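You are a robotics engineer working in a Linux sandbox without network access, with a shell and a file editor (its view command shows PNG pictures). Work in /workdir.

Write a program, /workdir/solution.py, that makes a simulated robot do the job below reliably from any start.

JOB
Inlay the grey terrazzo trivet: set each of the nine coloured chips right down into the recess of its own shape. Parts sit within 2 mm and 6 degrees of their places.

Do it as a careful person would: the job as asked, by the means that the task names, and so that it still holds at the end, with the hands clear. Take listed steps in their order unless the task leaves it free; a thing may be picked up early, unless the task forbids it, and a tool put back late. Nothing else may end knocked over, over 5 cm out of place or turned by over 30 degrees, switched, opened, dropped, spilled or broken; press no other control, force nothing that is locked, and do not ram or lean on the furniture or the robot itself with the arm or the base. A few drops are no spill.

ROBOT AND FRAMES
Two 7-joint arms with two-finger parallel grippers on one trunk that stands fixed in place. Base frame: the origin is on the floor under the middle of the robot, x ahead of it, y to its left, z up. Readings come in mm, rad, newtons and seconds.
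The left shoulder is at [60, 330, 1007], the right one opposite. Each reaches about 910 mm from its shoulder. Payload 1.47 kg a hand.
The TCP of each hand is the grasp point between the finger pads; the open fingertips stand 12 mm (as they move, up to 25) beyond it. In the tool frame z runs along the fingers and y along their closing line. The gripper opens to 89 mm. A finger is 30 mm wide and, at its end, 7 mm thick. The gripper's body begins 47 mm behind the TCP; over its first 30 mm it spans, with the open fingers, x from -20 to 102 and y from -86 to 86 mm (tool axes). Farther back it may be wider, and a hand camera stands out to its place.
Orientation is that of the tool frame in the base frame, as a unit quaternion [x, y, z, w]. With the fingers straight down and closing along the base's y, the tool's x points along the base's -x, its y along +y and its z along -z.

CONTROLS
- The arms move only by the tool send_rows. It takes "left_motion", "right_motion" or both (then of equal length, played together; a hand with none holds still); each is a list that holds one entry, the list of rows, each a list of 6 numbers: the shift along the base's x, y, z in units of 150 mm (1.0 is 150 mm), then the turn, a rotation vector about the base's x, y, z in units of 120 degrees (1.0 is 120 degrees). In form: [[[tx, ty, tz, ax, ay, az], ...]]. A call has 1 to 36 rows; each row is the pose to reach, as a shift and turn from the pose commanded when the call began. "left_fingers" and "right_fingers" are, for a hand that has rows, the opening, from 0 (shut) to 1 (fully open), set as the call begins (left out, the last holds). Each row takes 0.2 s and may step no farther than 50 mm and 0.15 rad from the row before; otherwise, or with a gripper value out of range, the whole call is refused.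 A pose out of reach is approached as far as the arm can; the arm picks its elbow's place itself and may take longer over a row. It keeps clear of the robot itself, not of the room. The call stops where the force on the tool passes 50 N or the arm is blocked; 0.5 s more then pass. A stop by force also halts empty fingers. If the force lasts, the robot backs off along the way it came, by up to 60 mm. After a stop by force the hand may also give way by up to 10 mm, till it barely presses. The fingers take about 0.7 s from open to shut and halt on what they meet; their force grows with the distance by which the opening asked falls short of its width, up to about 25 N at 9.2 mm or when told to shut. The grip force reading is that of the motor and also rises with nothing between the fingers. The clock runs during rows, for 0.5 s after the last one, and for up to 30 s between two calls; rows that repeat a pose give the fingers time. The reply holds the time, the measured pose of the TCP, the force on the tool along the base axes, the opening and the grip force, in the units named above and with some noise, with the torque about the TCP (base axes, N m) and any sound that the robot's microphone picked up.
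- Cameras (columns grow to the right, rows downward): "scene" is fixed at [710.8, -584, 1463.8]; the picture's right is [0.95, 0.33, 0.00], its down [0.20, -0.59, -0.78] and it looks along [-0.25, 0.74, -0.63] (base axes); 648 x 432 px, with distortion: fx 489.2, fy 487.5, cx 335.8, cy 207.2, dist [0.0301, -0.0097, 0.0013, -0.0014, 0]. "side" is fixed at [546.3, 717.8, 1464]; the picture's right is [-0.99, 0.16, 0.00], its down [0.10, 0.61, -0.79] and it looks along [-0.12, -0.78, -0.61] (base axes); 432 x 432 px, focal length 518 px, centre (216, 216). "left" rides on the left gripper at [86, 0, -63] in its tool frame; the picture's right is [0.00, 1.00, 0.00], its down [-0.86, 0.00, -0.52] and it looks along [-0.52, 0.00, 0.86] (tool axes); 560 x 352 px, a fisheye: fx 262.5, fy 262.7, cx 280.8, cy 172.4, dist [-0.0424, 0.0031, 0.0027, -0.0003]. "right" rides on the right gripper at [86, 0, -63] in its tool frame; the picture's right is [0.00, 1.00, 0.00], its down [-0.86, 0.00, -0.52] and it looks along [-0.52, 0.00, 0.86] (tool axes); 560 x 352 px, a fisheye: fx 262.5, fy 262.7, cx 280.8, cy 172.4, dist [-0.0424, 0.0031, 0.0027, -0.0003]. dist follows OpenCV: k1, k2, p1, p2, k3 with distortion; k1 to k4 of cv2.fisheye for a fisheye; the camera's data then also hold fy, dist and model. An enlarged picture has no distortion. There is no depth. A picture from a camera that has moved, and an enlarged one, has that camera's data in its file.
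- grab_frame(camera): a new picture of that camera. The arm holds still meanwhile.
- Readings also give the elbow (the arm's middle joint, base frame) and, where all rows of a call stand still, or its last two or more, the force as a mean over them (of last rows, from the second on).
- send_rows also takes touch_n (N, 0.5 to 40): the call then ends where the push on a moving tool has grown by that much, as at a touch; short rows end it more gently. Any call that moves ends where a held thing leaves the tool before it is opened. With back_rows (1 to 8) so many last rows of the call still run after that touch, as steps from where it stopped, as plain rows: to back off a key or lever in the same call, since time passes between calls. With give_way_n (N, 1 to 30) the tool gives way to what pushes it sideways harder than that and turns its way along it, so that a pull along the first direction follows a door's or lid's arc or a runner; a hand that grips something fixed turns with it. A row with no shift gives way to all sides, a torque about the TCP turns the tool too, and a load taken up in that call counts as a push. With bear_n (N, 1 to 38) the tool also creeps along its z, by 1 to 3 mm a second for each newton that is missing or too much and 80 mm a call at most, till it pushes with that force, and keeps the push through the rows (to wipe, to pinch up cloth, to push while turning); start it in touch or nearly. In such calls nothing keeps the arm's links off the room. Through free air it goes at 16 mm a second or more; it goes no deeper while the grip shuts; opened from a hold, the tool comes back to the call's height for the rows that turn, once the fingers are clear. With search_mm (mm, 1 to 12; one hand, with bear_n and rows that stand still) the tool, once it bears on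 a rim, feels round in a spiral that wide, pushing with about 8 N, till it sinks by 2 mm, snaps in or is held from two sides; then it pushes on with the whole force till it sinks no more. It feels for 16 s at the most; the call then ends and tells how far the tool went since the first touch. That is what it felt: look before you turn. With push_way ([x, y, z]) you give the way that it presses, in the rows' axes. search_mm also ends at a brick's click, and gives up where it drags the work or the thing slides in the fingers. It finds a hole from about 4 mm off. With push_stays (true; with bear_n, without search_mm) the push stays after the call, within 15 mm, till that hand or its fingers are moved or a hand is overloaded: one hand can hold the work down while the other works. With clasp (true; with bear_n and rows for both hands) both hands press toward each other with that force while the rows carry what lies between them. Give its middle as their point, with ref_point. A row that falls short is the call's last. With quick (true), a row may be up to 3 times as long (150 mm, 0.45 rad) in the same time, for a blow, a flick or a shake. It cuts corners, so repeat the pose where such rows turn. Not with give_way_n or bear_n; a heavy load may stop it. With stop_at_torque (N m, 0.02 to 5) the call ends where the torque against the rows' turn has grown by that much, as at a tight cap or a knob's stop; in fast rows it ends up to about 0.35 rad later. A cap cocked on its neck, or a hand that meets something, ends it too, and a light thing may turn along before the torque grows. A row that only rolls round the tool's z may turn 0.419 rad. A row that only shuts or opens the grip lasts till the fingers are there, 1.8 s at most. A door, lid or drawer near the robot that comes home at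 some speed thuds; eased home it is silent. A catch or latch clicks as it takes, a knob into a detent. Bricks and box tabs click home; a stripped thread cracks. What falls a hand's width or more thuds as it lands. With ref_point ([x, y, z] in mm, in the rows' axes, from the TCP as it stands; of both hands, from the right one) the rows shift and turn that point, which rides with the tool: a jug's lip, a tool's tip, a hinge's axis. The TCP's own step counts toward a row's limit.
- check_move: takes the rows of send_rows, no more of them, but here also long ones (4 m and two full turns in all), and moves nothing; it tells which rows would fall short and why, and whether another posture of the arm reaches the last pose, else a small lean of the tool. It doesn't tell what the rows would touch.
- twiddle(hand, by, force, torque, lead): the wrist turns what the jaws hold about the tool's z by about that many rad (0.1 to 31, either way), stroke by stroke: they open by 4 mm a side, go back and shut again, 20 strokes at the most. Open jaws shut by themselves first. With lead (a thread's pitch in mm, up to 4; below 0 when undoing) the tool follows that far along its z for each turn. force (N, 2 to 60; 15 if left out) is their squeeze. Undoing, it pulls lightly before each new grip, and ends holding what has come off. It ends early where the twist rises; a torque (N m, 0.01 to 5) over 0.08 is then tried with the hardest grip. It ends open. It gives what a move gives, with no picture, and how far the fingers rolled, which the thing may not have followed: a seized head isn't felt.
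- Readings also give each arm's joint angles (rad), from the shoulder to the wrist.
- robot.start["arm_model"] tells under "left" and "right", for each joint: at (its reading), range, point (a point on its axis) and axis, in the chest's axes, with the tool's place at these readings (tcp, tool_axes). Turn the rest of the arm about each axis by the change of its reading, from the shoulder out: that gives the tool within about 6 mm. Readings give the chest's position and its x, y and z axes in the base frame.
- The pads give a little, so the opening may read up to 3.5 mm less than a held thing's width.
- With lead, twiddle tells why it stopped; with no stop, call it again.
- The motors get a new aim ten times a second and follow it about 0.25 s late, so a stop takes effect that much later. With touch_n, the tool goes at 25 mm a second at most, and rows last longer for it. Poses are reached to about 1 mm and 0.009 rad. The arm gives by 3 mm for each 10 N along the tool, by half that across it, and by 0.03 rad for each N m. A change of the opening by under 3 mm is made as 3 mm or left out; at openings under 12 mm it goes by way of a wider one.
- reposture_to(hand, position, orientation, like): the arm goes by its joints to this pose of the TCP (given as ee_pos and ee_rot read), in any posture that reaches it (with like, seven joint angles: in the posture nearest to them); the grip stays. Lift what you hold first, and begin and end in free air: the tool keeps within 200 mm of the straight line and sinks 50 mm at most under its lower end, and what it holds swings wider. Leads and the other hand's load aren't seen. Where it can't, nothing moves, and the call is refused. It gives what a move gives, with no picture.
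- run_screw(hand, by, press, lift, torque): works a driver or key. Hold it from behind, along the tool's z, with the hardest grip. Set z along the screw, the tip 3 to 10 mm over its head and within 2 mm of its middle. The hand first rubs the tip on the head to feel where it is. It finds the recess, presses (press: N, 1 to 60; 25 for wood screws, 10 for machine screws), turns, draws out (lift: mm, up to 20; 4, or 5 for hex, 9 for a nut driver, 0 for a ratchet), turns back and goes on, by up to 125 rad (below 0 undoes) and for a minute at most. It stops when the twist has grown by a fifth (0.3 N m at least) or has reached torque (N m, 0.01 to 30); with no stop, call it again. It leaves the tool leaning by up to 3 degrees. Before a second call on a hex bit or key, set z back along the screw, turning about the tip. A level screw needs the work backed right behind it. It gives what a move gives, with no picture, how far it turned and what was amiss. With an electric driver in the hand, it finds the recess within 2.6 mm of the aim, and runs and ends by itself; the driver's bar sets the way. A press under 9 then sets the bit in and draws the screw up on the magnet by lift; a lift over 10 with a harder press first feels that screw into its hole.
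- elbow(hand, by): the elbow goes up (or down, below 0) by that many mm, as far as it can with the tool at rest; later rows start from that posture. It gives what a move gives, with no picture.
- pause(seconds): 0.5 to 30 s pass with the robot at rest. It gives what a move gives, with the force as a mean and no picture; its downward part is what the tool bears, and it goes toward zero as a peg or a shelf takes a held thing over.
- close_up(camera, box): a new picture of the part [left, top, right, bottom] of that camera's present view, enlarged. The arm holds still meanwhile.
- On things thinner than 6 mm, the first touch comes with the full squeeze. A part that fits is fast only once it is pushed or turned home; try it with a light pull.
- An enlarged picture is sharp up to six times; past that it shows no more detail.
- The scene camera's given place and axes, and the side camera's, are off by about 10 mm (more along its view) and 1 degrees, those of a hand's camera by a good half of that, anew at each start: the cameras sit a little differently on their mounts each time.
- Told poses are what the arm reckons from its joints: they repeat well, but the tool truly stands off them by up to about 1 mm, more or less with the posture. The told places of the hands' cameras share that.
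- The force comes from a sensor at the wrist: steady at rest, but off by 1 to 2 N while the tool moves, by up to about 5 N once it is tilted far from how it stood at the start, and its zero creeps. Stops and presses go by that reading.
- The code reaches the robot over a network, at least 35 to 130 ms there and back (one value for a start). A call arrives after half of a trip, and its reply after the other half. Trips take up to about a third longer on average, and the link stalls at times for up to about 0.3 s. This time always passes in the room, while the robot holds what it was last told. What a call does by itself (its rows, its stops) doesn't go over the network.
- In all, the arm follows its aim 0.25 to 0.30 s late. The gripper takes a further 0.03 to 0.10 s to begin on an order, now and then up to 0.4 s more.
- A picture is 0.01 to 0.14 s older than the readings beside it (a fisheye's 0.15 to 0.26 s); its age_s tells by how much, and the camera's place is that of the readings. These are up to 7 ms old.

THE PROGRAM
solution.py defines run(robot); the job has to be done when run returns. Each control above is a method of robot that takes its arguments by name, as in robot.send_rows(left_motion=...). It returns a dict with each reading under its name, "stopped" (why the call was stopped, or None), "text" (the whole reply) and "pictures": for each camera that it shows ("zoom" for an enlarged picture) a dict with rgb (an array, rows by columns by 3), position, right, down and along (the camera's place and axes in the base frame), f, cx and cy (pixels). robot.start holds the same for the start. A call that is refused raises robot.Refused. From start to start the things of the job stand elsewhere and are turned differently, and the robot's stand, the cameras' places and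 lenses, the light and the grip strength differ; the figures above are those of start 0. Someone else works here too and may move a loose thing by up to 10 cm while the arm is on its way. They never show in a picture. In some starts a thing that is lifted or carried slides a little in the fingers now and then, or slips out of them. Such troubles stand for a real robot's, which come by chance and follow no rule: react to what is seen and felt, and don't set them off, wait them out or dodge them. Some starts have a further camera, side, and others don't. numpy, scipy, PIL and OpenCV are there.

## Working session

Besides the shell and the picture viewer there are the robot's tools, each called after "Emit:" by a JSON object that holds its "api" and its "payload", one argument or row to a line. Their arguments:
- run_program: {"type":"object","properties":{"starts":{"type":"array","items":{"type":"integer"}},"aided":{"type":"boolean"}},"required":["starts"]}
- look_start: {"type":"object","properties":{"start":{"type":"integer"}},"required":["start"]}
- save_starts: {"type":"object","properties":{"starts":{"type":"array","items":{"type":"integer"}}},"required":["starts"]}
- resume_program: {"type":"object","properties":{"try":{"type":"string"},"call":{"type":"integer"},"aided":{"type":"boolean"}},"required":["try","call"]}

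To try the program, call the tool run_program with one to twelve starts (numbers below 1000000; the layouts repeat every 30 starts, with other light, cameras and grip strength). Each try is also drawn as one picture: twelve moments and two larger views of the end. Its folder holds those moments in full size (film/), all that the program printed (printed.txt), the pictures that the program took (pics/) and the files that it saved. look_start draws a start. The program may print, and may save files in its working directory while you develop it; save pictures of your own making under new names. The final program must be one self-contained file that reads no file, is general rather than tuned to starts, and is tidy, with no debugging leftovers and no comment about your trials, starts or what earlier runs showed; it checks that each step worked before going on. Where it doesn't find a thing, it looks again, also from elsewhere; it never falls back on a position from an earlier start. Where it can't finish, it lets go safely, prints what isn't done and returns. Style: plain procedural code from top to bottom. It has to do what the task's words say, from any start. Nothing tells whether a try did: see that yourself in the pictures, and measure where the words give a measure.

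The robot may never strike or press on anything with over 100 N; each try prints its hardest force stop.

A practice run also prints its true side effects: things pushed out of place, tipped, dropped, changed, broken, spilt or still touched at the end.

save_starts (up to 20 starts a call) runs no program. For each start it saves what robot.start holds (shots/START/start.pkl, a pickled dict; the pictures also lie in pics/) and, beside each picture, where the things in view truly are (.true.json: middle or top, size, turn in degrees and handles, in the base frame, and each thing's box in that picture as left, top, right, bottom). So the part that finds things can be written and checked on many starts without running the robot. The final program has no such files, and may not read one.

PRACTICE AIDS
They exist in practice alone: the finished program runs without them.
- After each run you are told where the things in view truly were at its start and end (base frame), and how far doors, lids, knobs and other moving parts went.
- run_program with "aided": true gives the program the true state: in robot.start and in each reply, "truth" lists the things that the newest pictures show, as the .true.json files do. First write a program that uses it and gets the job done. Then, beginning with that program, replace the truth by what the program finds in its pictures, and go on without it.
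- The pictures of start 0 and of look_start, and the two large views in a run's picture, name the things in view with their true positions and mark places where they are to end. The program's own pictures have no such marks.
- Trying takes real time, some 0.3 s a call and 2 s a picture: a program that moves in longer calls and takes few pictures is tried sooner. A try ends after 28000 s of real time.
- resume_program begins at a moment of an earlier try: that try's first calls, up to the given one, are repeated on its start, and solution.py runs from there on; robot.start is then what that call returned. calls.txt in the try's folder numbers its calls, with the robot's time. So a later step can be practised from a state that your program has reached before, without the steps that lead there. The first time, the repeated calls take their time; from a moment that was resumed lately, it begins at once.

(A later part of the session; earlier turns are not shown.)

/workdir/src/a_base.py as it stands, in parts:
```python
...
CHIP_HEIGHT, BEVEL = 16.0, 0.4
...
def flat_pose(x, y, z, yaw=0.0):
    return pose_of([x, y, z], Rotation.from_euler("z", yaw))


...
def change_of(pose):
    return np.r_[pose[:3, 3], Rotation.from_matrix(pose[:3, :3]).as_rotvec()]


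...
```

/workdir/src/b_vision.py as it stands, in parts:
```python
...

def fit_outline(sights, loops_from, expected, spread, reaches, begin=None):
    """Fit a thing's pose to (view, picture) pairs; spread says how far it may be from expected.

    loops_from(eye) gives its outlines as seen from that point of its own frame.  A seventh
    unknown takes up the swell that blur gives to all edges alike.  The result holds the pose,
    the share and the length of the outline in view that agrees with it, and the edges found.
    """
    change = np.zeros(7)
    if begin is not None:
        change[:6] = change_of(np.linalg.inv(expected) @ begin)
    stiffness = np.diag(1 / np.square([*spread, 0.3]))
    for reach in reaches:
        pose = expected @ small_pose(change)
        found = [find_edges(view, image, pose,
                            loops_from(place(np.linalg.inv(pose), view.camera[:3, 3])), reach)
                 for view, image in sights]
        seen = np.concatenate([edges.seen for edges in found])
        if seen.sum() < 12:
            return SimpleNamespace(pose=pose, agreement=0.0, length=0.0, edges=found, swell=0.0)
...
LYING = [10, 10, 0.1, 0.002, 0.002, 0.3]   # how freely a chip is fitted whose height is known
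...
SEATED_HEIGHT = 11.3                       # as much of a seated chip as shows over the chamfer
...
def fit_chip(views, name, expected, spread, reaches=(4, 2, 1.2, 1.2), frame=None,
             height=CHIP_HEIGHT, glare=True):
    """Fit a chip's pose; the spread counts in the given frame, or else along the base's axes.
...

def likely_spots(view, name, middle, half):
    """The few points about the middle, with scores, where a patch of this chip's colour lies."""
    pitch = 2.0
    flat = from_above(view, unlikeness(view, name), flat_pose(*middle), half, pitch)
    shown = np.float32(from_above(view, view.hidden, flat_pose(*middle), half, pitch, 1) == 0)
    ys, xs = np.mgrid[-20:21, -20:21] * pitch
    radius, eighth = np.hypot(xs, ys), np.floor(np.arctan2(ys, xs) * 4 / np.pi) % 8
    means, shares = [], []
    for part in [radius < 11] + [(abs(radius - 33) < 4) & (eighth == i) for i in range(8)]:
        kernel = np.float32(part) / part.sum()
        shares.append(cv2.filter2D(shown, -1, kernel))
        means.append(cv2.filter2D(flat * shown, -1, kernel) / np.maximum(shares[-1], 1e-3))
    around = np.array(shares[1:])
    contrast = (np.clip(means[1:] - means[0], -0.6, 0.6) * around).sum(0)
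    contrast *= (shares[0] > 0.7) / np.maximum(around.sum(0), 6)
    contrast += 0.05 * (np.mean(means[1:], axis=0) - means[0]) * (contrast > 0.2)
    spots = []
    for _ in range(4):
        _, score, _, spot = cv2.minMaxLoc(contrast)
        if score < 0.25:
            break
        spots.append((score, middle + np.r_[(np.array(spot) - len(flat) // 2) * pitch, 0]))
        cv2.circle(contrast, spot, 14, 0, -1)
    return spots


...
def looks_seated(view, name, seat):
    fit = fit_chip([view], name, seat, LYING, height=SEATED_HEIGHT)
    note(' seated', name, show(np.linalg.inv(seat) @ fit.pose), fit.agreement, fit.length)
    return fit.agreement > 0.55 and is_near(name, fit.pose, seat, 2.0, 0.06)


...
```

```bash
cd /workdir && cat src/c_plan.py
```

```text
# ---------------------------------------------------------------- choosing grips

GRIP_DEPTH = 9.0                    # the fingertips' lowest corner under a chip's top
LEANS = np.radians([0, 8, -6, 15, -12, 21, 26, 31, 36])
ROLL_FROM, ROLL_TO = np.radians([-16, 63])   # the farthest leans that clear the table
TIP_TO = np.radians(46)             # tipped this far, every chip falls onto its underside
RELAY_COST = 24                     # costs count in degrees of lean
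MOST_MISHAPS = 12                   # after so many, a chip is left alone


def grips_at(tips, width, cost, lean):
    """A grip for each hand, from the fingertips' pose in the chip's frame."""
    tool = tips @ flat_pose(0, 0, -fingertip_length(width))
    return [SimpleNamespace(hand=hand, tips=tips, tool=tool, width=width,
                            cost=cost + np.degrees(max(lean, -1.5 * lean))) for hand in SIDE]


def tips_pose(middle, floor, lean):
    """Leaning fingertips whose middle lies at this x and whose lowest corner at this height."""
    return pose_of([middle, 0, floor + FINGER_HALF * abs(sin(lean))], tool_rotation(0, lean))


def pinches_of(name):
    """Pinches with one pad on a side, the other on a side or corner: frame, width and cost."""
    outline = OUTLINE[name]
    for normal in sides_of(outline)[0]:
        along = np.array([normal[1], -normal[0]])
        depth, across = outline @ normal, outline @ along
        near, far = across[depth > depth.max() - 0.2], across[depth < depth.min() + 0.2]
        low, high = max(near.min(), far.min()), min(near.max(), far.max())
        centre = (low + high) / 2
        if len(far) == 2:
            centre, cost = np.clip(centre / 2, low + 3, high - 3), 0.3 * max(17 - high + low, 0)
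        elif low - high < 6:
            squarely = near.min() + 4 < centre < near.max() - 4
            cost = (12 if squarely else 36 + low - high) + 0.5 * abs(centre)
        else:
            continue
        middle = centre * along + (depth.max() + depth.min()) / 2 * normal
        for flip in (0, np.pi)[:3 - len(far)]:
            yield flat_pose(*middle, 0, atan2(along[1], along[0]) + flip), np.ptp(depth), cost


@cache
def upright_grips(name):
    """The grips that hold an upright chip squarely enough to set it in."""
    return [grip for (frame, width, cost), lean in product(pinches_of(name), LEANS)
            for grip in grips_at(frame @ tips_pose(-17 * sin(lean), -GRIP_DEPTH, lean),
                                 width, cost, lean)]


def rough_grips_at(name, tips, cost, lean):
    """Grips on whatever part of the chip lies between the pads, costed by how well they hold."""
    points = place(np.linalg.inv(tips), skin_of(name))
    between = points[(abs(points[:, 0]) < FINGER_HALF) & (points[:, 2] < 0)]
    if len(between) < 100:
        return []
    low, high = between[:, 1].min(), between[:, 1].max()
    one, other = (between[abs(between[:, 1] - y) < 0.7][:, ::2] for y in (low, high))
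    gaps = np.maximum(one.min(0) - other.max(0), other.min(0) - one.max(0))
    skew = np.degrees(np.linalg.norm(np.maximum(gaps + 2, 0)) / (high - low))
    # A wedge that only meets the very ends of the pads would be squeezed out.
    deep, shallow = sorted((one[:, 1].min(), other[:, 1].min()))
    cost += 4 * max(9 + shallow, 0) + 15 * max(7 + deep, 0)
    cost += 1.5 * skew + 0.5 * abs(place(np.linalg.inv(tips), CENTRE)[0]) + 0.3 * (high - low)
    return grips_at(tips @ flat_pose(0, (low + high) / 2, 0), high - low, cost, lean)


def rough_grips(name, pose):
    """Grips from above for a chip that lies anyhow."""
    centre, top = place(pose, CENTRE), place(pose, chip_corners(name))[:, 2].max()
    ways = np.vstack([at_height(sides_of(OUTLINE[name])[0], 0), [0, 0, 1]]) @ pose[:3, :3].T
    grips = []
    for way, flip, lean, depth, shift in product(
            ways[abs(ways[:, 2]) < 0.72], (-0.5, 0.5), LEANS[[0, 3, 7]],
            (4.5, 7, 10, 14, 19), (0, -7, 7)):
        frame = flat_pose(*centre[:2], 0, atan2(way[1], way[0]) + flip * np.pi)
        tips = frame @ tips_pose(shift - 17 * sin(lean), top - depth, lean)
        grips += rough_grips_at(name, np.linalg.inv(pose) @ tips, 40 * abs(way[2]), lean)
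    return grips


@cache
def rolling_grips(name):
    """Grips to roll an upside-down chip onto a side or, less surely, onto a corner.

    The pads end just before the part that will come down.
    """
    outline, grips = OUTLINE[name], []
    for side, turn, floor in product(range(len(outline)), (0, -0.5, 0.5), (3, 7)):
        pose = flat_pose(0, 0, 0, turn * np.pi) @ rolled(name, side, 0)
        back = place(pose, chip_corners(name))[:, 0].max()
        tips = tips_pose(back - 1 - FINGER_HALF * cos(ROLL_FROM), floor, ROLL_FROM)
        length = np.linalg.norm(outline[side] - outline[(side + 1) % len(outline)])
        cost = 30 if turn else 2 * max(26 - length, 0)
        grips += rough_grips_at(name, np.linalg.inv(pose) @ tips, cost, ROLL_FROM)
    return grips


@cache
def tipping_grips(name, side):
    """Grips on the two faces of a chip that stands on this side, high enough to tip it over."""
    pose, grips = rolled(name, side, np.pi / 2), []
    top = place(pose, chip_corners(name))[:, 2].max()
    for flip, depth, shift in product((-0.5, 0.5), (7.5, 11, 15), (0, -7, 7)):
        if top - depth > 14:
            tips = flat_pose(0, shift, 0, flip * np.pi) @ tips_pose(0, top - depth, 0)
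            grips += rough_grips_at(name, np.linalg.inv(pose) @ tips, 0, 0)
    return grips


def obstacles(job, name, point):
    """Points on the other parts that stand about this point."""
    ticks = np.linspace(-TRIVET_HALF, TRIVET_HALF, 65)
    parts = [place(pose, skin_of(other)) for other, pose in job.chips.items()
             if other != name and apart(pose[:2, 3], point) < 130]
    points = np.vstack([place(job.trivet, np.dstack(np.meshgrid(ticks, ticks)).reshape(-1, 2)),
                        *parts])
    return points[np.linalg.norm(points[:, :2] - point[:2], axis=1) < 100]


def fingers_fit(job, grip, pose, near, gap):
    """Tells whether both fingers, with this gap between them and the chip, clear all else."""
    tips = pose @ grip.tips
    floor = tips[2, 3] - FINGER_HALF * abs(tips[2, 0])
    x, y, z = place(np.linalg.inv(tips), near[near[:, 2] > floor - 1]).T
    outer = grip.width / 2 + gap + FINGER_THICK + 3 + np.clip(-1.2 * (z + 16), 0, 45)
    hit = (abs(x) < FINGER_HALF + 3) & (abs(y) < outer) & (z < 1.5)
    return floor > table_height(job) + 2 and not hit.any()


def usable(job, name, pose, grips):
    """Those of the grips that can be made and left with the chip at this pose."""
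    near = obstacles(job, name, pose[:3, 3])
    for grip in grips:
        tool = pose @ grip.tool
        if (can_reach(grip.hand, tool[:3, 3] + [0, 0, 25], *tool_angles(tool))
                and fingers_fit(job, grip, pose, near, 3.5)):
            yield grip


def ranked(job, name, grips):
    """Copies of the grips, the best first; those like one that has failed cost more."""
    grips = [SimpleNamespace(**vars(grip)) for grip in grips]
    for grip, (tips, penalty) in product(grips, job.failed[name]):
        if tips[:3, 1] @ grip.tips[:3, 1] > 0.95:
            grip.cost += penalty * (2 if abs(tips - grip.tips).max() < 2 else 1)
    return sorted(grips, key=lambda grip: grip.cost)


def free_spots(job, name):
    """The best points of the table with room for this chip, each with its cost."""
    spots = [(np.r_[spot, table_height(job)], cost) for spot, cost in job.spots
             if (np.linalg.norm(obstacles(job, name, spot)[:, :2] - spot, axis=1) > 33).all()]
    return sorted(spots, key=lambda spot: spot[1])[:12]


def new_step(name, grip, target, cost, ending):
    """A step ends with the chip set "in", set "down", or stood and tipped "over"."""
    return SimpleNamespace(name=name, grip=grip, target=target, cost=cost, ending=ending)


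def inlay_steps(job, name):
    seat = seat_pose(job, name)
    if any(apart(pose[:2, 3], seat[:2, 3]) < 52 for other, pose in job.chips.items()
           if other != name and other not in job.seated):
        return
    for turn in (0, np.pi) if name in HALF_TURN_FITS else (0,):
        target = seat @ flat_pose(0, 0, 0, turn)
        for grip in usable(job, name, target, ranked(job, name, upright_grips(name))):
            yield new_step(name, grip, target, grip.cost, "in")


def rolling_steps(job, name):
    for spot, cost in free_spots(job, name):
        for grip in ranked(job, name, rolling_grips(name)):
            if spot[1] * SIDE[grip.hand] > 0:
                tool = pose_of(spot, tool_rotation(yaw_at_turn(grip.hand, spot, np.pi), ROLL_TO))
                target = resting(name, tool @ np.linalg.inv(grip.tool), spot)
                if any(usable(job, name, target, [grip])):
                    yield new_step(name, grip, target, grip.cost / 2 + cost, "down")


def tipping_steps(job, name, side):
    """The chip is tipped toward the shoulder, and so stood a little beyond its spot."""
    for spot, cost in free_spots(job, name):
        hand = "left" if spot[1] > 0 else "right"
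        yaw = bearing(hand, spot) + np.pi
        target = flat_pose(*spot, yaw) @ flat_pose(-15, 0, 0) @ rolled(name, side, np.pi / 2)
        tipped, near = tipping(name, target, TIP_TO) @ target, obstacles(job, name, spot)
        for grip in usable(job, name, target, ranked(job, name, tipping_grips(name, side))):
            if grip.hand == hand and fingers_fit(job, grip, tipped, near, 3.5):
                yield new_step(name, grip, target, grip.cost / 2 + cost, "over")


def finishing_steps(job, name, face):
    """The steps, best first, that set an upright chip in, or turn a tumbled one onward."""
    if face == UPRIGHT:
        steps = inlay_steps(job, name)
    elif face == UPSIDE_DOWN:
        steps = rolling_steps(job, name)
    else:
        steps = tipping_steps(job, name, face - FIRST_SIDE)
    return sorted(steps, key=lambda step: step.cost)


def first_possible(job, name, pose, steps):
    """The first of the steps whose grip can be made with the chip at this pose."""
    grip = next(usable(job, name, pose, [step.grip for step in steps]), None)
    return next((step for step in steps if step.grip is grip), None)


def relay_steps(job, name, finishes):
    """The steps that take a chip to a free spot, costed with the finishing step from there."""
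    pose = job.chips[name]
    face, tilt, level = lie_of(name, pose)
    askew = tilt > 0.01 or lowest(name, pose) > table_height(job) + 1
    square = upright_grips(name) if tilt < 0.01 and face == UPRIGHT else []
    fetches = (list(usable(job, name, pose, ranked(job, name, square)))
               or list(usable(job, name, pose, ranked(job, name, rough_grips(name, pose)))))
    for (spot, cost), yaw in product(free_spots(job, name), np.radians(np.arange(0, 360, 15))):
        turn = flat_pose(0, 0, 0, yaw)
        target, settled = resting(name, turn @ pose, spot), resting(name, turn @ level, spot)
        fetch = next(usable(job, name, target, fetches[:60]), None)
        finish = fetch and first_possible(job, name, settled, finishes)
        if finish or fetch and askew:
            cost += RELAY_COST + 0.4 * fetch.cost + apart(pose[:2, 3], spot) / 60
            yield new_step(name, fetch, target, cost + (finish.cost if finish else 100), "down")


def plan_chip(job, name, relay):
    """The cheapest next step for a chip: a finishing one or, as a relay, one to a free spot."""
    pose = job.chips[name]
    face, tilt, _ = lie_of(name, pose)
    finishes = finishing_steps(job, name, face)
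    # The hand lies low and far out when it grips to roll, so that is done at a free spot only.
    at_spot = any(apart(place(pose, CENTRE), spot) < 8 for spot, _ in job.spots)
    ready = tilt < 0.01 and (face != UPSIDE_DOWN or at_spot)
    direct = ready and first_possible(job, name, pose, finishes)
    steps = [direct] if direct else []
    if relay and not (direct and direct.cost <= RELAY_COST):
        steps += relay_steps(job, name, finishes)
    return min(steps, key=lambda step: step.cost, default=None)


def next_step(job):
    """Chips that lie astray come first, then those that go straight in, then the rest."""
    loose = [name for name in job.chips
             if name not in job.seated and len(job.failed[name]) < MOST_MISHAPS]
    astray = [name for name in loose if not lies_ready(job, name, job.chips[name])]
    for names, relay in ((astray, True), (loose, False), (loose, True)):
        steps = [step for step in (plan_chip(job, name, relay) for name in names)
                 if step and (relay or step.cost <= RELAY_COST)]
        if steps:
            return min(steps, key=lambda one: one.cost + RELAY_COST * (one.grip.hand != job.hand))
    return None


def note_spots(job):
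    """The table is bare between the chips on either side of the trivet; the middle is safest."""
    for side in SIDE.values():
        points = np.array([place(pose, CENTRE)[:2] for pose in job.chips.values()
                           if (pose[1, 3] - job.trivet[1, 3]) * side > 0]).reshape(-1, 2)
        for point, share in product(points, (0.1, 0.5, 0.9)):
            spot = points.mean(0) + share * (point - points.mean(0))
            if all(apart(spot, other) > 18 for other, _ in job.spots):
                job.spots.append((spot, apart(spot, points.mean(0)) / 10))
```

```bash
cd /workdir && cat src/d_work.py; cat src/dev.py
```

```text
# ---------------------------------------------------------------- handling a chip

def tool_for(pose, held):
    """TCP position, yaw and lean that put a chip, held like this, at the pose."""
    yaw, lean = tool_angles(pose @ np.linalg.inv(held))
    foot = tool_rotation(yaw, lean).apply(place(held, 2 * CENTRE))
    return place(pose, 2 * CENTRE) - foot, yaw, lean


def lower(job, arm, pose, held, height, step, touch):
    """Bring the chip's place in the hand toward a height over the pose, till something is felt.

    The arm's present miss is allowed for.  Gives the height that was reached.
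    """
    position, yaw, lean = tool_for(pose, held)
    miss = (place(tool_pose(arm) @ held, CENTRE)
            - place(pose_of(arm.aim, arm.aim_rotation) @ held, CENTRE))
    move(job, arm, position + [0, 0, height] - miss, yaw, lean, step, touch_n=touch)
    note('  lower', height, show(np.linalg.inv(pose) @ tool_pose(arm) @ held), arm.push)
    return (place(tool_pose(arm) @ held, CENTRE) - place(pose, CENTRE))[2]


def pick(job, arm, name, grip):
    """Look at the chip from just above, grip it, and measure how it lies in the fingers."""
    pose, held = job.chips[name], np.linalg.inv(grip.tool)
    near = obstacles(job, name, pose[:3, 3])
    gap = 6 if fingers_fit(job, grip, pose, near, 6) else 3.5
    travel(job, arm, *tool_for(pose, held), opening=grip.width + 2 * gap)
    view = look(job, arm, square_about(place(pose, CENTRE), 45))
    fit = fit_chip([view], name, pose, LYING)
    note(' hover', show(np.linalg.inv(pose) @ fit.pose), fit.agreement, fit.length)
    if fit.agreement < (0.7 if lies_ready(job, name, pose) else 0.5):
        raise Trouble(f"the {name} chip is not where it was")
    job.chips[name] = pose = fit.pose
    lower(job, arm, pose, held, 14, 5, 5)
    if not any(lower(job, arm, pose, held, 0, 2.5, 4) < 2 for _ in range(2)):
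        raise Trouble(f"the fingers met something beside the {name} chip")
    set_fingers(job, arm, grip.width - 7)
    view = look(job, arm, square_about(place(pose, CENTRE), 45))
    # The pads centre the chip and turn it square; along them it lies where the picture shows it.
    tips = view.tool @ held @ grip.tips
    jaws = flat_pose(*tips[:3, 3], tool_angles(tips)[0])
    pinched = view.tool @ held
    pinched = flat_pose(*pinched[:2, 3], pose[2, 3], tool_angles(tips)[0]
                        - tool_angles(pose @ grip.tips)[0]) @ flat_pose(*-pose[:3, 3]) @ pose
    spread = [3, 0.12, 0.05, 0.001, 0.001, 0.005]
    fit = fit_chip([view], name, pinched, spread, (3, 2, 1.2, 1.2), jaws)
    note(' grip', arm.opening - grip.width, show(np.linalg.inv(pose) @ fit.pose), fit.agreement, fit.length, fit.swell)
    square = abs(arm.opening - grip.width) < 1.5 and fit.agreement > 0.5
    if not square and (lies_ready(job, name, pose) or not -5.5 < arm.opening - grip.width < 5):
        raise Trouble(f"the {name} chip does not lie right in the fingers")
    arm.load = SimpleNamespace(name=name, source=pose, width=grip.width,
                               pose=np.linalg.inv(view.tool) @ (fit.pose if square else pinched))
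    forget(job, name)
    job.tamped.discard(name)


def release(job, arm, room):
    """Open the fingers by this much more, and lift them clear."""
    arm.load = None
    set_fingers(job, arm, arm.opening + room)
    rise(job, arm)


def find_recess(job, arm, target):
    """Hold the chip beside its recess and measure both; gives the pose to bring it to."""
    load = arm.load
    position, yaw, lean = tool_for(target, load.pose)
    # The chip stays well over the trivet, where a slip would not send it tumbling off the bench.
    for shift in np.outer((38, 28, 18), [cos(yaw), sin(yaw), 0]):
        if not beside_trivet(job, target[:3, 3] + shift, -14):
            break
    travel(job, arm, position + shift, yaw, lean)
    chip = place(tool_pose(arm) @ load.pose, 1.2 * chip_corners(load.name))
    view = look(job, arm, np.vstack([square_about(place(target, 2 * CENTRE), 40), chip]))
    expected, spread = view.tool @ load.pose, [0.05, 0.05, 3, 0.001, 0.001, 0.001]
    fit = fit_chip([view], load.name, expected, spread, (5, 3, 2, 1.2, 1.2))
    note(' held', arm.opening - load.width, show(np.linalg.inv(expected) @ fit.pose), fit.agreement, fit.length, fit.swell)
    if fit.agreement > 0.7 and expected[2, 3] - fit.pose[2, 3] > 0.9:   # it has slid down
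        load.pose = np.linalg.inv(view.tool) @ fit.pose
    cover(view.hidden, chip_pixels(view, load.name, view.tool @ load.pose, 1.5))
    spread = [3, 3, 0.1, 0.001, 0.001, 0.01]
    fit = fit_trivet(job, view, job.trivet, spread, (4, 2.5, 1.5, 1.2, 1.2), load.name)
    note(' recess', round(np.linalg.norm(shift)), show(np.linalg.inv(job.trivet @ recess_pose(load.name)) @ fit.pose @ recess_pose(load.name)), fit.agreement, fit.length, fit.swell)
    if fit.agreement < 0.5 or fit.length < 40:
        raise Trouble(f"the {load.name} chip's recess is not where it was")
    return fit.pose @ np.linalg.inv(job.trivet) @ target


def press_home(job, arm, seat, held):
    """Lower a chip, or the fingertips on it, with a light push; gives how high it stays."""
    travel(job, arm, *tool_for(seat, held))
    rest = arm.push
    for goal, step, touch in ((13, 5, 5), (8, 2, 4), (-2.5, 1, 8), (-2.5, 1, 8), (-2.5, 1, 8)):
        height = lower(job, arm, seat, held, goal, step, touch)
        if height < 1.2 or arm.push - rest > 10:
            break
    return height


def tamp(job, name):
    """Press on a chip at its recess with the closed fingertips, and feel if it is right down."""
    arm = nearer_arm(job, job.chips[name][:3, 3])
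    seat = seat_pose(job, name)
    point, yaw = seat[:3, 3], yaw_at_turn(arm.hand, seat[:3, 3], np.pi)
    lean = next((lean for lean in LEANS if can_reach(arm.hand, point + [0, 0, 40], yaw, lean)), 0.6)
    tool = (flat_pose(*point, yaw) @ tips_pose(-11 * np.sign(lean), 0, lean)
            @ flat_pose(0, 0, -fingertip_length(0)))
    held = np.linalg.inv(tool) @ seat
    job.tamped.add(name)
    travel(job, arm, *tool_for(seat, held), opening=0)
    height = press_home(job, arm, seat, held)
    note('TAMP', name, height, np.degrees(lean))
    if height > 2.2 or looks_empty(job, look_from(job, arm, point, 200, 50), name):
        raise Trouble(f"the {name} chip is not right down")
    mark_seated(job, name)


def set_in(job, arm, name, target):
    """Set the held chip into its recess; where feel and sight leave a doubt, tamp it."""
    for _ in range(2):
        seat = find_recess(job, arm, target)
        height = press_home(job, arm, seat, arm.load.pose)
        if height < RECESS_DEPTH - 2:
            break
    if height > RECESS_DEPTH + 2:
        raise Trouble(f"something lies in the way of the {name} chip")
    job.chips[name] = seat
    release(job, arm, 7)
    view = look(job, arm, square_about(place(seat, CENTRE), 45))
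    if height < 1.5 and looks_seated(view, name, seat):
        mark_seated(job, name)
    else:
        tamp(job, name)


def touch_down(job, arm, target):
    """Carry the chip to a pose, and lower it till it touches."""
    load = arm.load
    travel(job, arm, *tool_for(target, load.pose))
    rest = arm.push
    for goal, step, touch in ((9, 5, 5), (-3, 1, 3), (-3, 1, 3), (-8, 1, 3)):
        height = lower(job, arm, target, load.pose, goal, step, touch)
        if height < 1 and goal > -8 and lies_ready(job, load.name, target) or arm.push - rest > 2.5:
            break


def set_down(job, arm, target):
    load = arm.load
    touch_down(job, arm, target)
    job.chips[load.name] = target
    across = place(load.pose, chip_corners(load.name))[:, 1]
    release(job, arm, 2 * abs(across).max() - arm.opening + 7)


def tip_over(job, arm, target):
    """Stand the chip on the table, tip it past its balance, and draw the fingers off it."""
    name = arm.load.name
    touch_down(job, arm, target)
    tools = [flat_pose(0, 0, 1.5) @ tipping(name, target, angle) @ tool_pose(arm)
             for angle in np.linspace(0, TIP_TO, 10)]
    send(job, arm, [(tool[:3, 3], Rotation.from_matrix(tool[:3, :3])) for tool in tools],
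         touch_n=10)
    arm.load, job.chips[name] = None, tipping(name, target, np.pi / 2) @ target
    set_fingers(job, arm, arm.opening + 4)
    send(job, arm, [(arm.aim + arm.aim_rotation.apply([0, 0, -back]), arm.aim_rotation)
                    for back in (3, 6, 9, 12, 16, 20, 30, 40)])
    move(job, arm, arm.aim + [0, 0, 20])


def do_step(job, step):
    """Pick a chip up and set it in or down, and make sure where it has got to."""
    name, arm = step.name, job.arms[step.grip.hand]
    level = arm.top - job.trivet[2, 3]
    take_arm(job, arm.hand)
    target = flat_pose(0, 0, level) @ step.target
    note(name, arm.hand, step.ending, step.cost, np.degrees(tool_angles(job.chips[name] @ step.grip.tool)), show(target))
    pick(job, arm, name, step.grip)
    if step.ending == "in":
        set_in(job, arm, name, target)
        return
    if step.ending == "over":
        tip_over(job, arm, target)
    else:
        set_down(job, arm, target)
    if not lies_ready(job, name, target) or name in job.doubted:
        forget(job, name)
        if not study(job, name, job.last_seen[name]):
            raise Trouble(f"the {name} chip is not where it was put")


def let_go(job):
    """Put back what a hand still holds, and lift the fingers clear."""
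    arm = job.arms[job.hand]
    with suppress(Trouble):
        if arm.load:
            set_down(job, arm, arm.load.source)
    if not arm.load and not arm.parked and job.trivet is not None:
        release(job, arm, 10)


# ---------------------------------------------------------------- the job

def prepare(job):
    """Find the trivet, calibrate both cameras on it, and find the chips."""
    for arm in job.arms.values():
        park(job, arm)
    find_trivet(job)
    for hand in ("right", "left"):
        for _ in range(3):
            if calibrate(job, take_arm(job, hand)):
                break
            find_trivet(job)
        else:
            raise Trouble(f"the {hand} camera could not be calibrated")
        note('cal', change_of(np.linalg.inv(MOUNT) @ job.arms[hand].mount), show(job.trivet))
        survey(job, job.trivet[:3, 3] + [20, 215 * SIDE[hand], 0], 330, 150)
    find_chips(job)
    note_spots(job)


def take_stock(job):
    """Look anew at the trivet, at the chips in it, and at all others."""
    for name in set(job.chips) - job.seated:
        forget(job, name)
    find_trivet(job)
    view = look_from(job, job.arms[job.hand], job.trivet[:3, 3], 270, 105)
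    for name in sorted(job.seated):
        mark_seated(job, name)
        if looks_empty(job, view, name):
            forget(job, name)
    find_chips(job)


def work_on(job):
    """Take steps till there is none left or one goes wrong; tells whether there was one."""
    before = job.steps_left
    while job.steps_left > 0:
        near = [name for name, pose in job.chips.items() if name not in job.seated | job.tamped
                and is_near(name, pose, seat_pose(job, name), 4, 0.2)]
        step = None if near else next_step(job)
        if not near and step is None:
            break
        job.steps_left -= 1
        name = step.name if step else near[0]
        try:
            if step:
                do_step(job, step)
            else:
                tamp(job, name)
        except Trouble as trouble:
            print(f"Looking again: {trouble}.")
            job.doubted.add(name)
            if step:   # a slip may be mere chance, so it counts less against the grip
                job.failed[name].append((step.grip.tips, 5 if isinstance(trouble, Slip) else 20))
            let_go(job)
            break
    return job.steps_left < before


def run(robot):
    job = SimpleNamespace(
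        robot=robot, arms={hand: new_arm(robot.start, hand) for hand in SIDE}, hand="right",
        trivet=None, chips={}, seated=set(), last_seen={}, doubted=set(), tamped=set(),
        failed={name: [] for name in OUTLINE}, spots=[], steps_left=80)
    try:
        prepare(job)
        work_on(job)
        take_stock(job)
        while work_on(job):
            take_stock(job)
    except (Trouble, robot.Refused) as trouble:
        print(f"Giving up: {trouble}.")
        let_go(job)
    for arm in job.arms.values():
        park(job, arm)
    left = [name for name in OUTLINE if name not in job.seated]
    print("Not set in: " + ", ".join(left) + "." if left else "All nine chips are set in.")


import pickle as _pickle, time as _time, sys as _sys, copy as _copy
CHAOS=0
class _Rec:
    def __init__(s,robot): s._r=robot; s.start=robot.start; s.Refused=robot.Refused; s.log=[]
    def __getattr__(s,n):
        def f(**k):
            try: r=getattr(s._r,n)(**k)
            except s.Refused as e: note('REFUSED',n,e); raise
            s.log.append((n,k,r))
            if n=='reposture_to': note('reposture',k['hand'],np.array(r[k['hand']+'_joint angles']))
            if r.get('stopped') and 'changed by as much' not in r['stopped'] or 'sound' in r['text'] or 'out of reach' in r['text']: note('STOP',r.get('stopped'),[l[:200] for l in r['text'].split('\n') if 'sound' in l or 'reach' in l])
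            return r
        return f
_looks=[]
_look=look
_step=None
def look(job,arm,points):
    v=_look(job,arm,points)
    a={k:_copy.deepcopy(x) for k,x in vars(arm).items() if k!='lens'}
    _looks.append(dict(call=len(job.robot.log),arm=a,points=np.array(points),trivet=_copy.deepcopy(job.trivet),seated=set(job.seated),chips=_copy.deepcopy(job.chips),step=_step,by=[_sys._getframe(i).f_code.co_name for i in (1,2,3)],name=_studying))
    return v
_do_step=do_step
def do_step(job,step):
    global _step; _step=step
    return _do_step(job,step)
_study=study; _studying=None
def study(job,name,point):
    global _studying; _studying=name
    try: return _study(job,name,point)
    finally: _studying=None
_set_in=set_in; _dropped=set()
def set_in(job,arm,name,target):
    if CHAOS and name not in _dropped and len(_dropped)<CHAOS:
        _dropped.add(name); rng=np.random.default_rng(int(job.trivet[0,3]*10)+len(_dropped))
        spots=[s for s,c in free_spots(job,name) if s[1]*SIDE[arm.hand]>0 and s[0]>job.trivet[0,3]-25]
        p=spots[0] if spots and rng.random()<.5 else place(job.trivet,[rng.uniform(-10,50),SIDE[arm.hand]*rng.uniform(0,105)])
        lean=rng.uniform(.5,1.15); h=rng.uniform(0,25); note('CHAOS',name,p,np.degrees(lean),h)
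        travel(job,arm,[*p[:2],travel_height(job,arm,lean)+h],yaw_at_turn(arm.hand,p,np.pi+rng.uniform(-.5,.5)),lean)
        w=arm.opening; set_fingers(job,arm,w+25); set_fingers(job,arm,w-7)
    return _set_in(job,arm,name,target)
def note(*a):
    line=' '.join(map(str,['#%d'%len(_rec.log),*[np.round(x,2).tolist() if isinstance(x,(np.ndarray,float,np.floating)) else x for x in a]]))
    open('notes.txt','a').write(line+'\n')
    if isinstance(a[0],str) and a[0][:2].isupper(): _print(line)
_print=print
def print(*a): _print('#%d'%len(_rec.log),*a); open('notes.txt','a').write('#%d PRINT %s\n'%(len(_rec.log),a[0]))
def show(p):
    return np.r_[p[:3,3],np.degrees(Rotation.from_matrix(p[:3,:3]).as_euler('ZYX'))]
_run=run
def run(robot):
    global _rec
    _rec=_Rec(robot)
    t=_time.time()
    try: _run(_rec)
    finally:
        _print('calls',len(_rec.log),'cpu',round(_time.process_time()),'wall',round(_time.time()-t),'clock',[r for _,_,r in _rec.log if 'clock' in r][-1]['clock'])
        _pickle.dump((robot.start,_rec.log,_looks),open('log.pkl','wb'))
```

```bash
cd /workdir && cat t11.py; cat off.py; ls runs | tail -40
```

```text
from off import *
import time
res={'hover':[],'seat':[]}
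def multi(v,name,pose,**k):
    fits=[S.fit_chip([v],name,pose,S.LYING,**k)]
    if fits[0].agreement<0.9:
        for a in np.arange(8)*np.pi/4:
            fits.append(S.fit_chip([v],name,S.flat_pose(1.5*np.cos(a),1.5*np.sin(a),0)@pose,S.LYING,(1.5,1.0,1.0),**k))
    return fits[0],max(fits,key=lambda f:f.agreement)
for d in sorted(glob.glob('runs/014_*')+glob.glob('runs/015_*')):
    if d.endswith('63'): continue
    R=Run(d); prev=None
    for L in R.looks:
        if L['by'][0]=='pick' and not(prev and prev['by'][0]=='pick' and prev['step'] is L['step']):
            name=L['step'].name; pose=L['chips'][name]; kind='hover'; k={}
        elif L['by'][0]=='set_in': name=L['step'].name; pose=L['chips'][name]; kind='seat'; k=dict(height=S.SEATED_HEIGHT)
        else: prev=L; continue
        prev=L
        a,b=multi(R.view(L),name,pose,**k)
        o=lambda f:np.array(show(np.linalg.inv(pose)@f.pose))[[0,1,3]]
        res[kind].append([a.agreement,b.agreement,*o(a),*o(b)])
        if b.agreement-a.agreement>0.1 or b.agreement<0.7: print(d[5:],L['call'],kind,name,round(a.agreement,2),o(a),'->',round(b.agreement,2),o(b),flush=True)
    del R
for k,a in res.items():
    a=np.array(a); print(k,len(a),a[:,:2].mean(0),np.median(np.hypot(a[:,2],a[:,3])),np.median(np.hypot(a[:,5],a[:,6])))
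import pickle, glob, types, numpy as np, cv2
from types import SimpleNamespace as NS
from lib import save, tile, truth
def code(*names):
    m=types.ModuleType('s'); m.note=lambda *a:None; m.show=lambda p:0
    for n in names or sorted(glob.glob('/workdir/src/[a-e]_*.py')): exec(compile(open(n).read(),n,'exec'),m.__dict__)
    return m
S=code()
def show(p): return np.r_[p[:3,3],np.degrees(S.Rotation.from_matrix(p[:3,:3]).as_euler('ZYX'))].round(2).tolist()
class Run:
    def __init__(s,n,st='*'):
        s.dir=n if isinstance(n,str) else glob.glob(f'/workdir/runs/{n:03d}_start{st}')[0]; s.start,s.log,s.looks=pickle.load(open(s.dir+'/log.pkl','rb'))
        s.no=int(s.dir.split('start')[-1].split('_')[0])
    def view(s,L):
        if isinstance(L,int): L=[l for l in s.looks if l['call']==L][0]
        r=s.log[L['call']-1][2]
        arm=NS(**L['arm'],lens=s.start['pictures'][L['arm']['hand']])
        job=NS(robot=NS(close_up=lambda **k:r),trivet=L['trivet'],seated=L['seated'],chips=L['chips'])
        v=S.look(job,arm,L['points']); v.rgb=r['pictures']['zoom']['rgb']; v.job=job; v.arm=arm; v.L=L
        return v
def draw(v,edges,pose=None,im=None,scale=1):
    im=(v.rgb if im is None else im)
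    if im.ndim==2: im=np.dstack([np.uint8(np.clip((im-im.min())/(np.ptp(im)+1e-9)*255,0,255))]*3)
    im=cv2.resize(im,None,fx=scale,fy=scale).copy()
    for e in edges:
        ag=getattr(e,'agrees',e.seen)
        for p,a,sn in zip(e.pixels,ag,e.seen):
            if sn: cv2.circle(im,tuple(int(x) for x in np.round(((p+.5)*scale-.5)*8)),12,(0,255,0) if a else (255,0,255),-1,shift=3)
    return im
010_start7
011_start1
011_start11
011_start2
011_start4
011_start5
011_start8
012_start1
012_start11
012_start2
012_start7
013_start32
013_start4
013_start5
013_start9
014_start33
014_start36
014_start38
014_start40
014_start42
014_start43
014_start44
014_start45
014_start46
014_start47
014_start48
014_start49
015_start60
015_start61
015_start62
015_start63
015_start64
015_start65
015_start66
015_start67
015_start69
015_start71
015_start74
015_start77
016_start63
```

```bash
cd /workdir && cp -r src src_v3 && python3 - <<'EOF'
import re
p='src/b_vision.py'; s=open(p).read()
s=s.replace('''def likely_spots(view, name, middle, half):''','''def fit_lying(view, name, pose, height=CHIP_HEIGHT):
    """Fit a chip that should lie at about this pose; a poor fit is begun anew from all round."""
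    fits = [fit_chip([view], name, pose, LYING, height=height)]
    if fits[0].agreement < 0.9:
        for way in np.arange(8) * np.pi / 4:
            shifted = flat_pose(1.5 * cos(way), 1.5 * sin(way), 0) @ pose
            fits.append(fit_chip([view], name, shifted, LYING, (1.5, 1, 1), height=height))
    return max(fits, key=lambda fit: fit.agreement)


def likely_spots(view, name, middle, half):''')
s=s.replace("fit = fit_chip([view], name, seat, LYING, height=SEATED_HEIGHT)","fit = fit_lying(view, name, seat, SEATED_HEIGHT)")
s=s.replace("def fit_outline(sights, loops_from, expected, spread, reaches, begin=None):","def fit_outline(sights, loops_from, expected, spread, reaches):")
s=s.replace('''    if begin is not None:
        change[:6] = change_of(np.linalg.inv(expected) @ begin)
''','')
open(p,'w').write(s)
p='src/d_work.py'; s=open(p).read()
s=s.replace("    fit = fit_chip([view], name, pose, LYING)\n","    fit = fit_lying(view, name, pose)\n")
open(p,'w').write(s)
EOF
grep -n "begin" src/b_vision.py; sed -i 's/^CHAOS=0/CHAOS=4/' src/dev.py && ./build.sh
```

```text
(no output)
```

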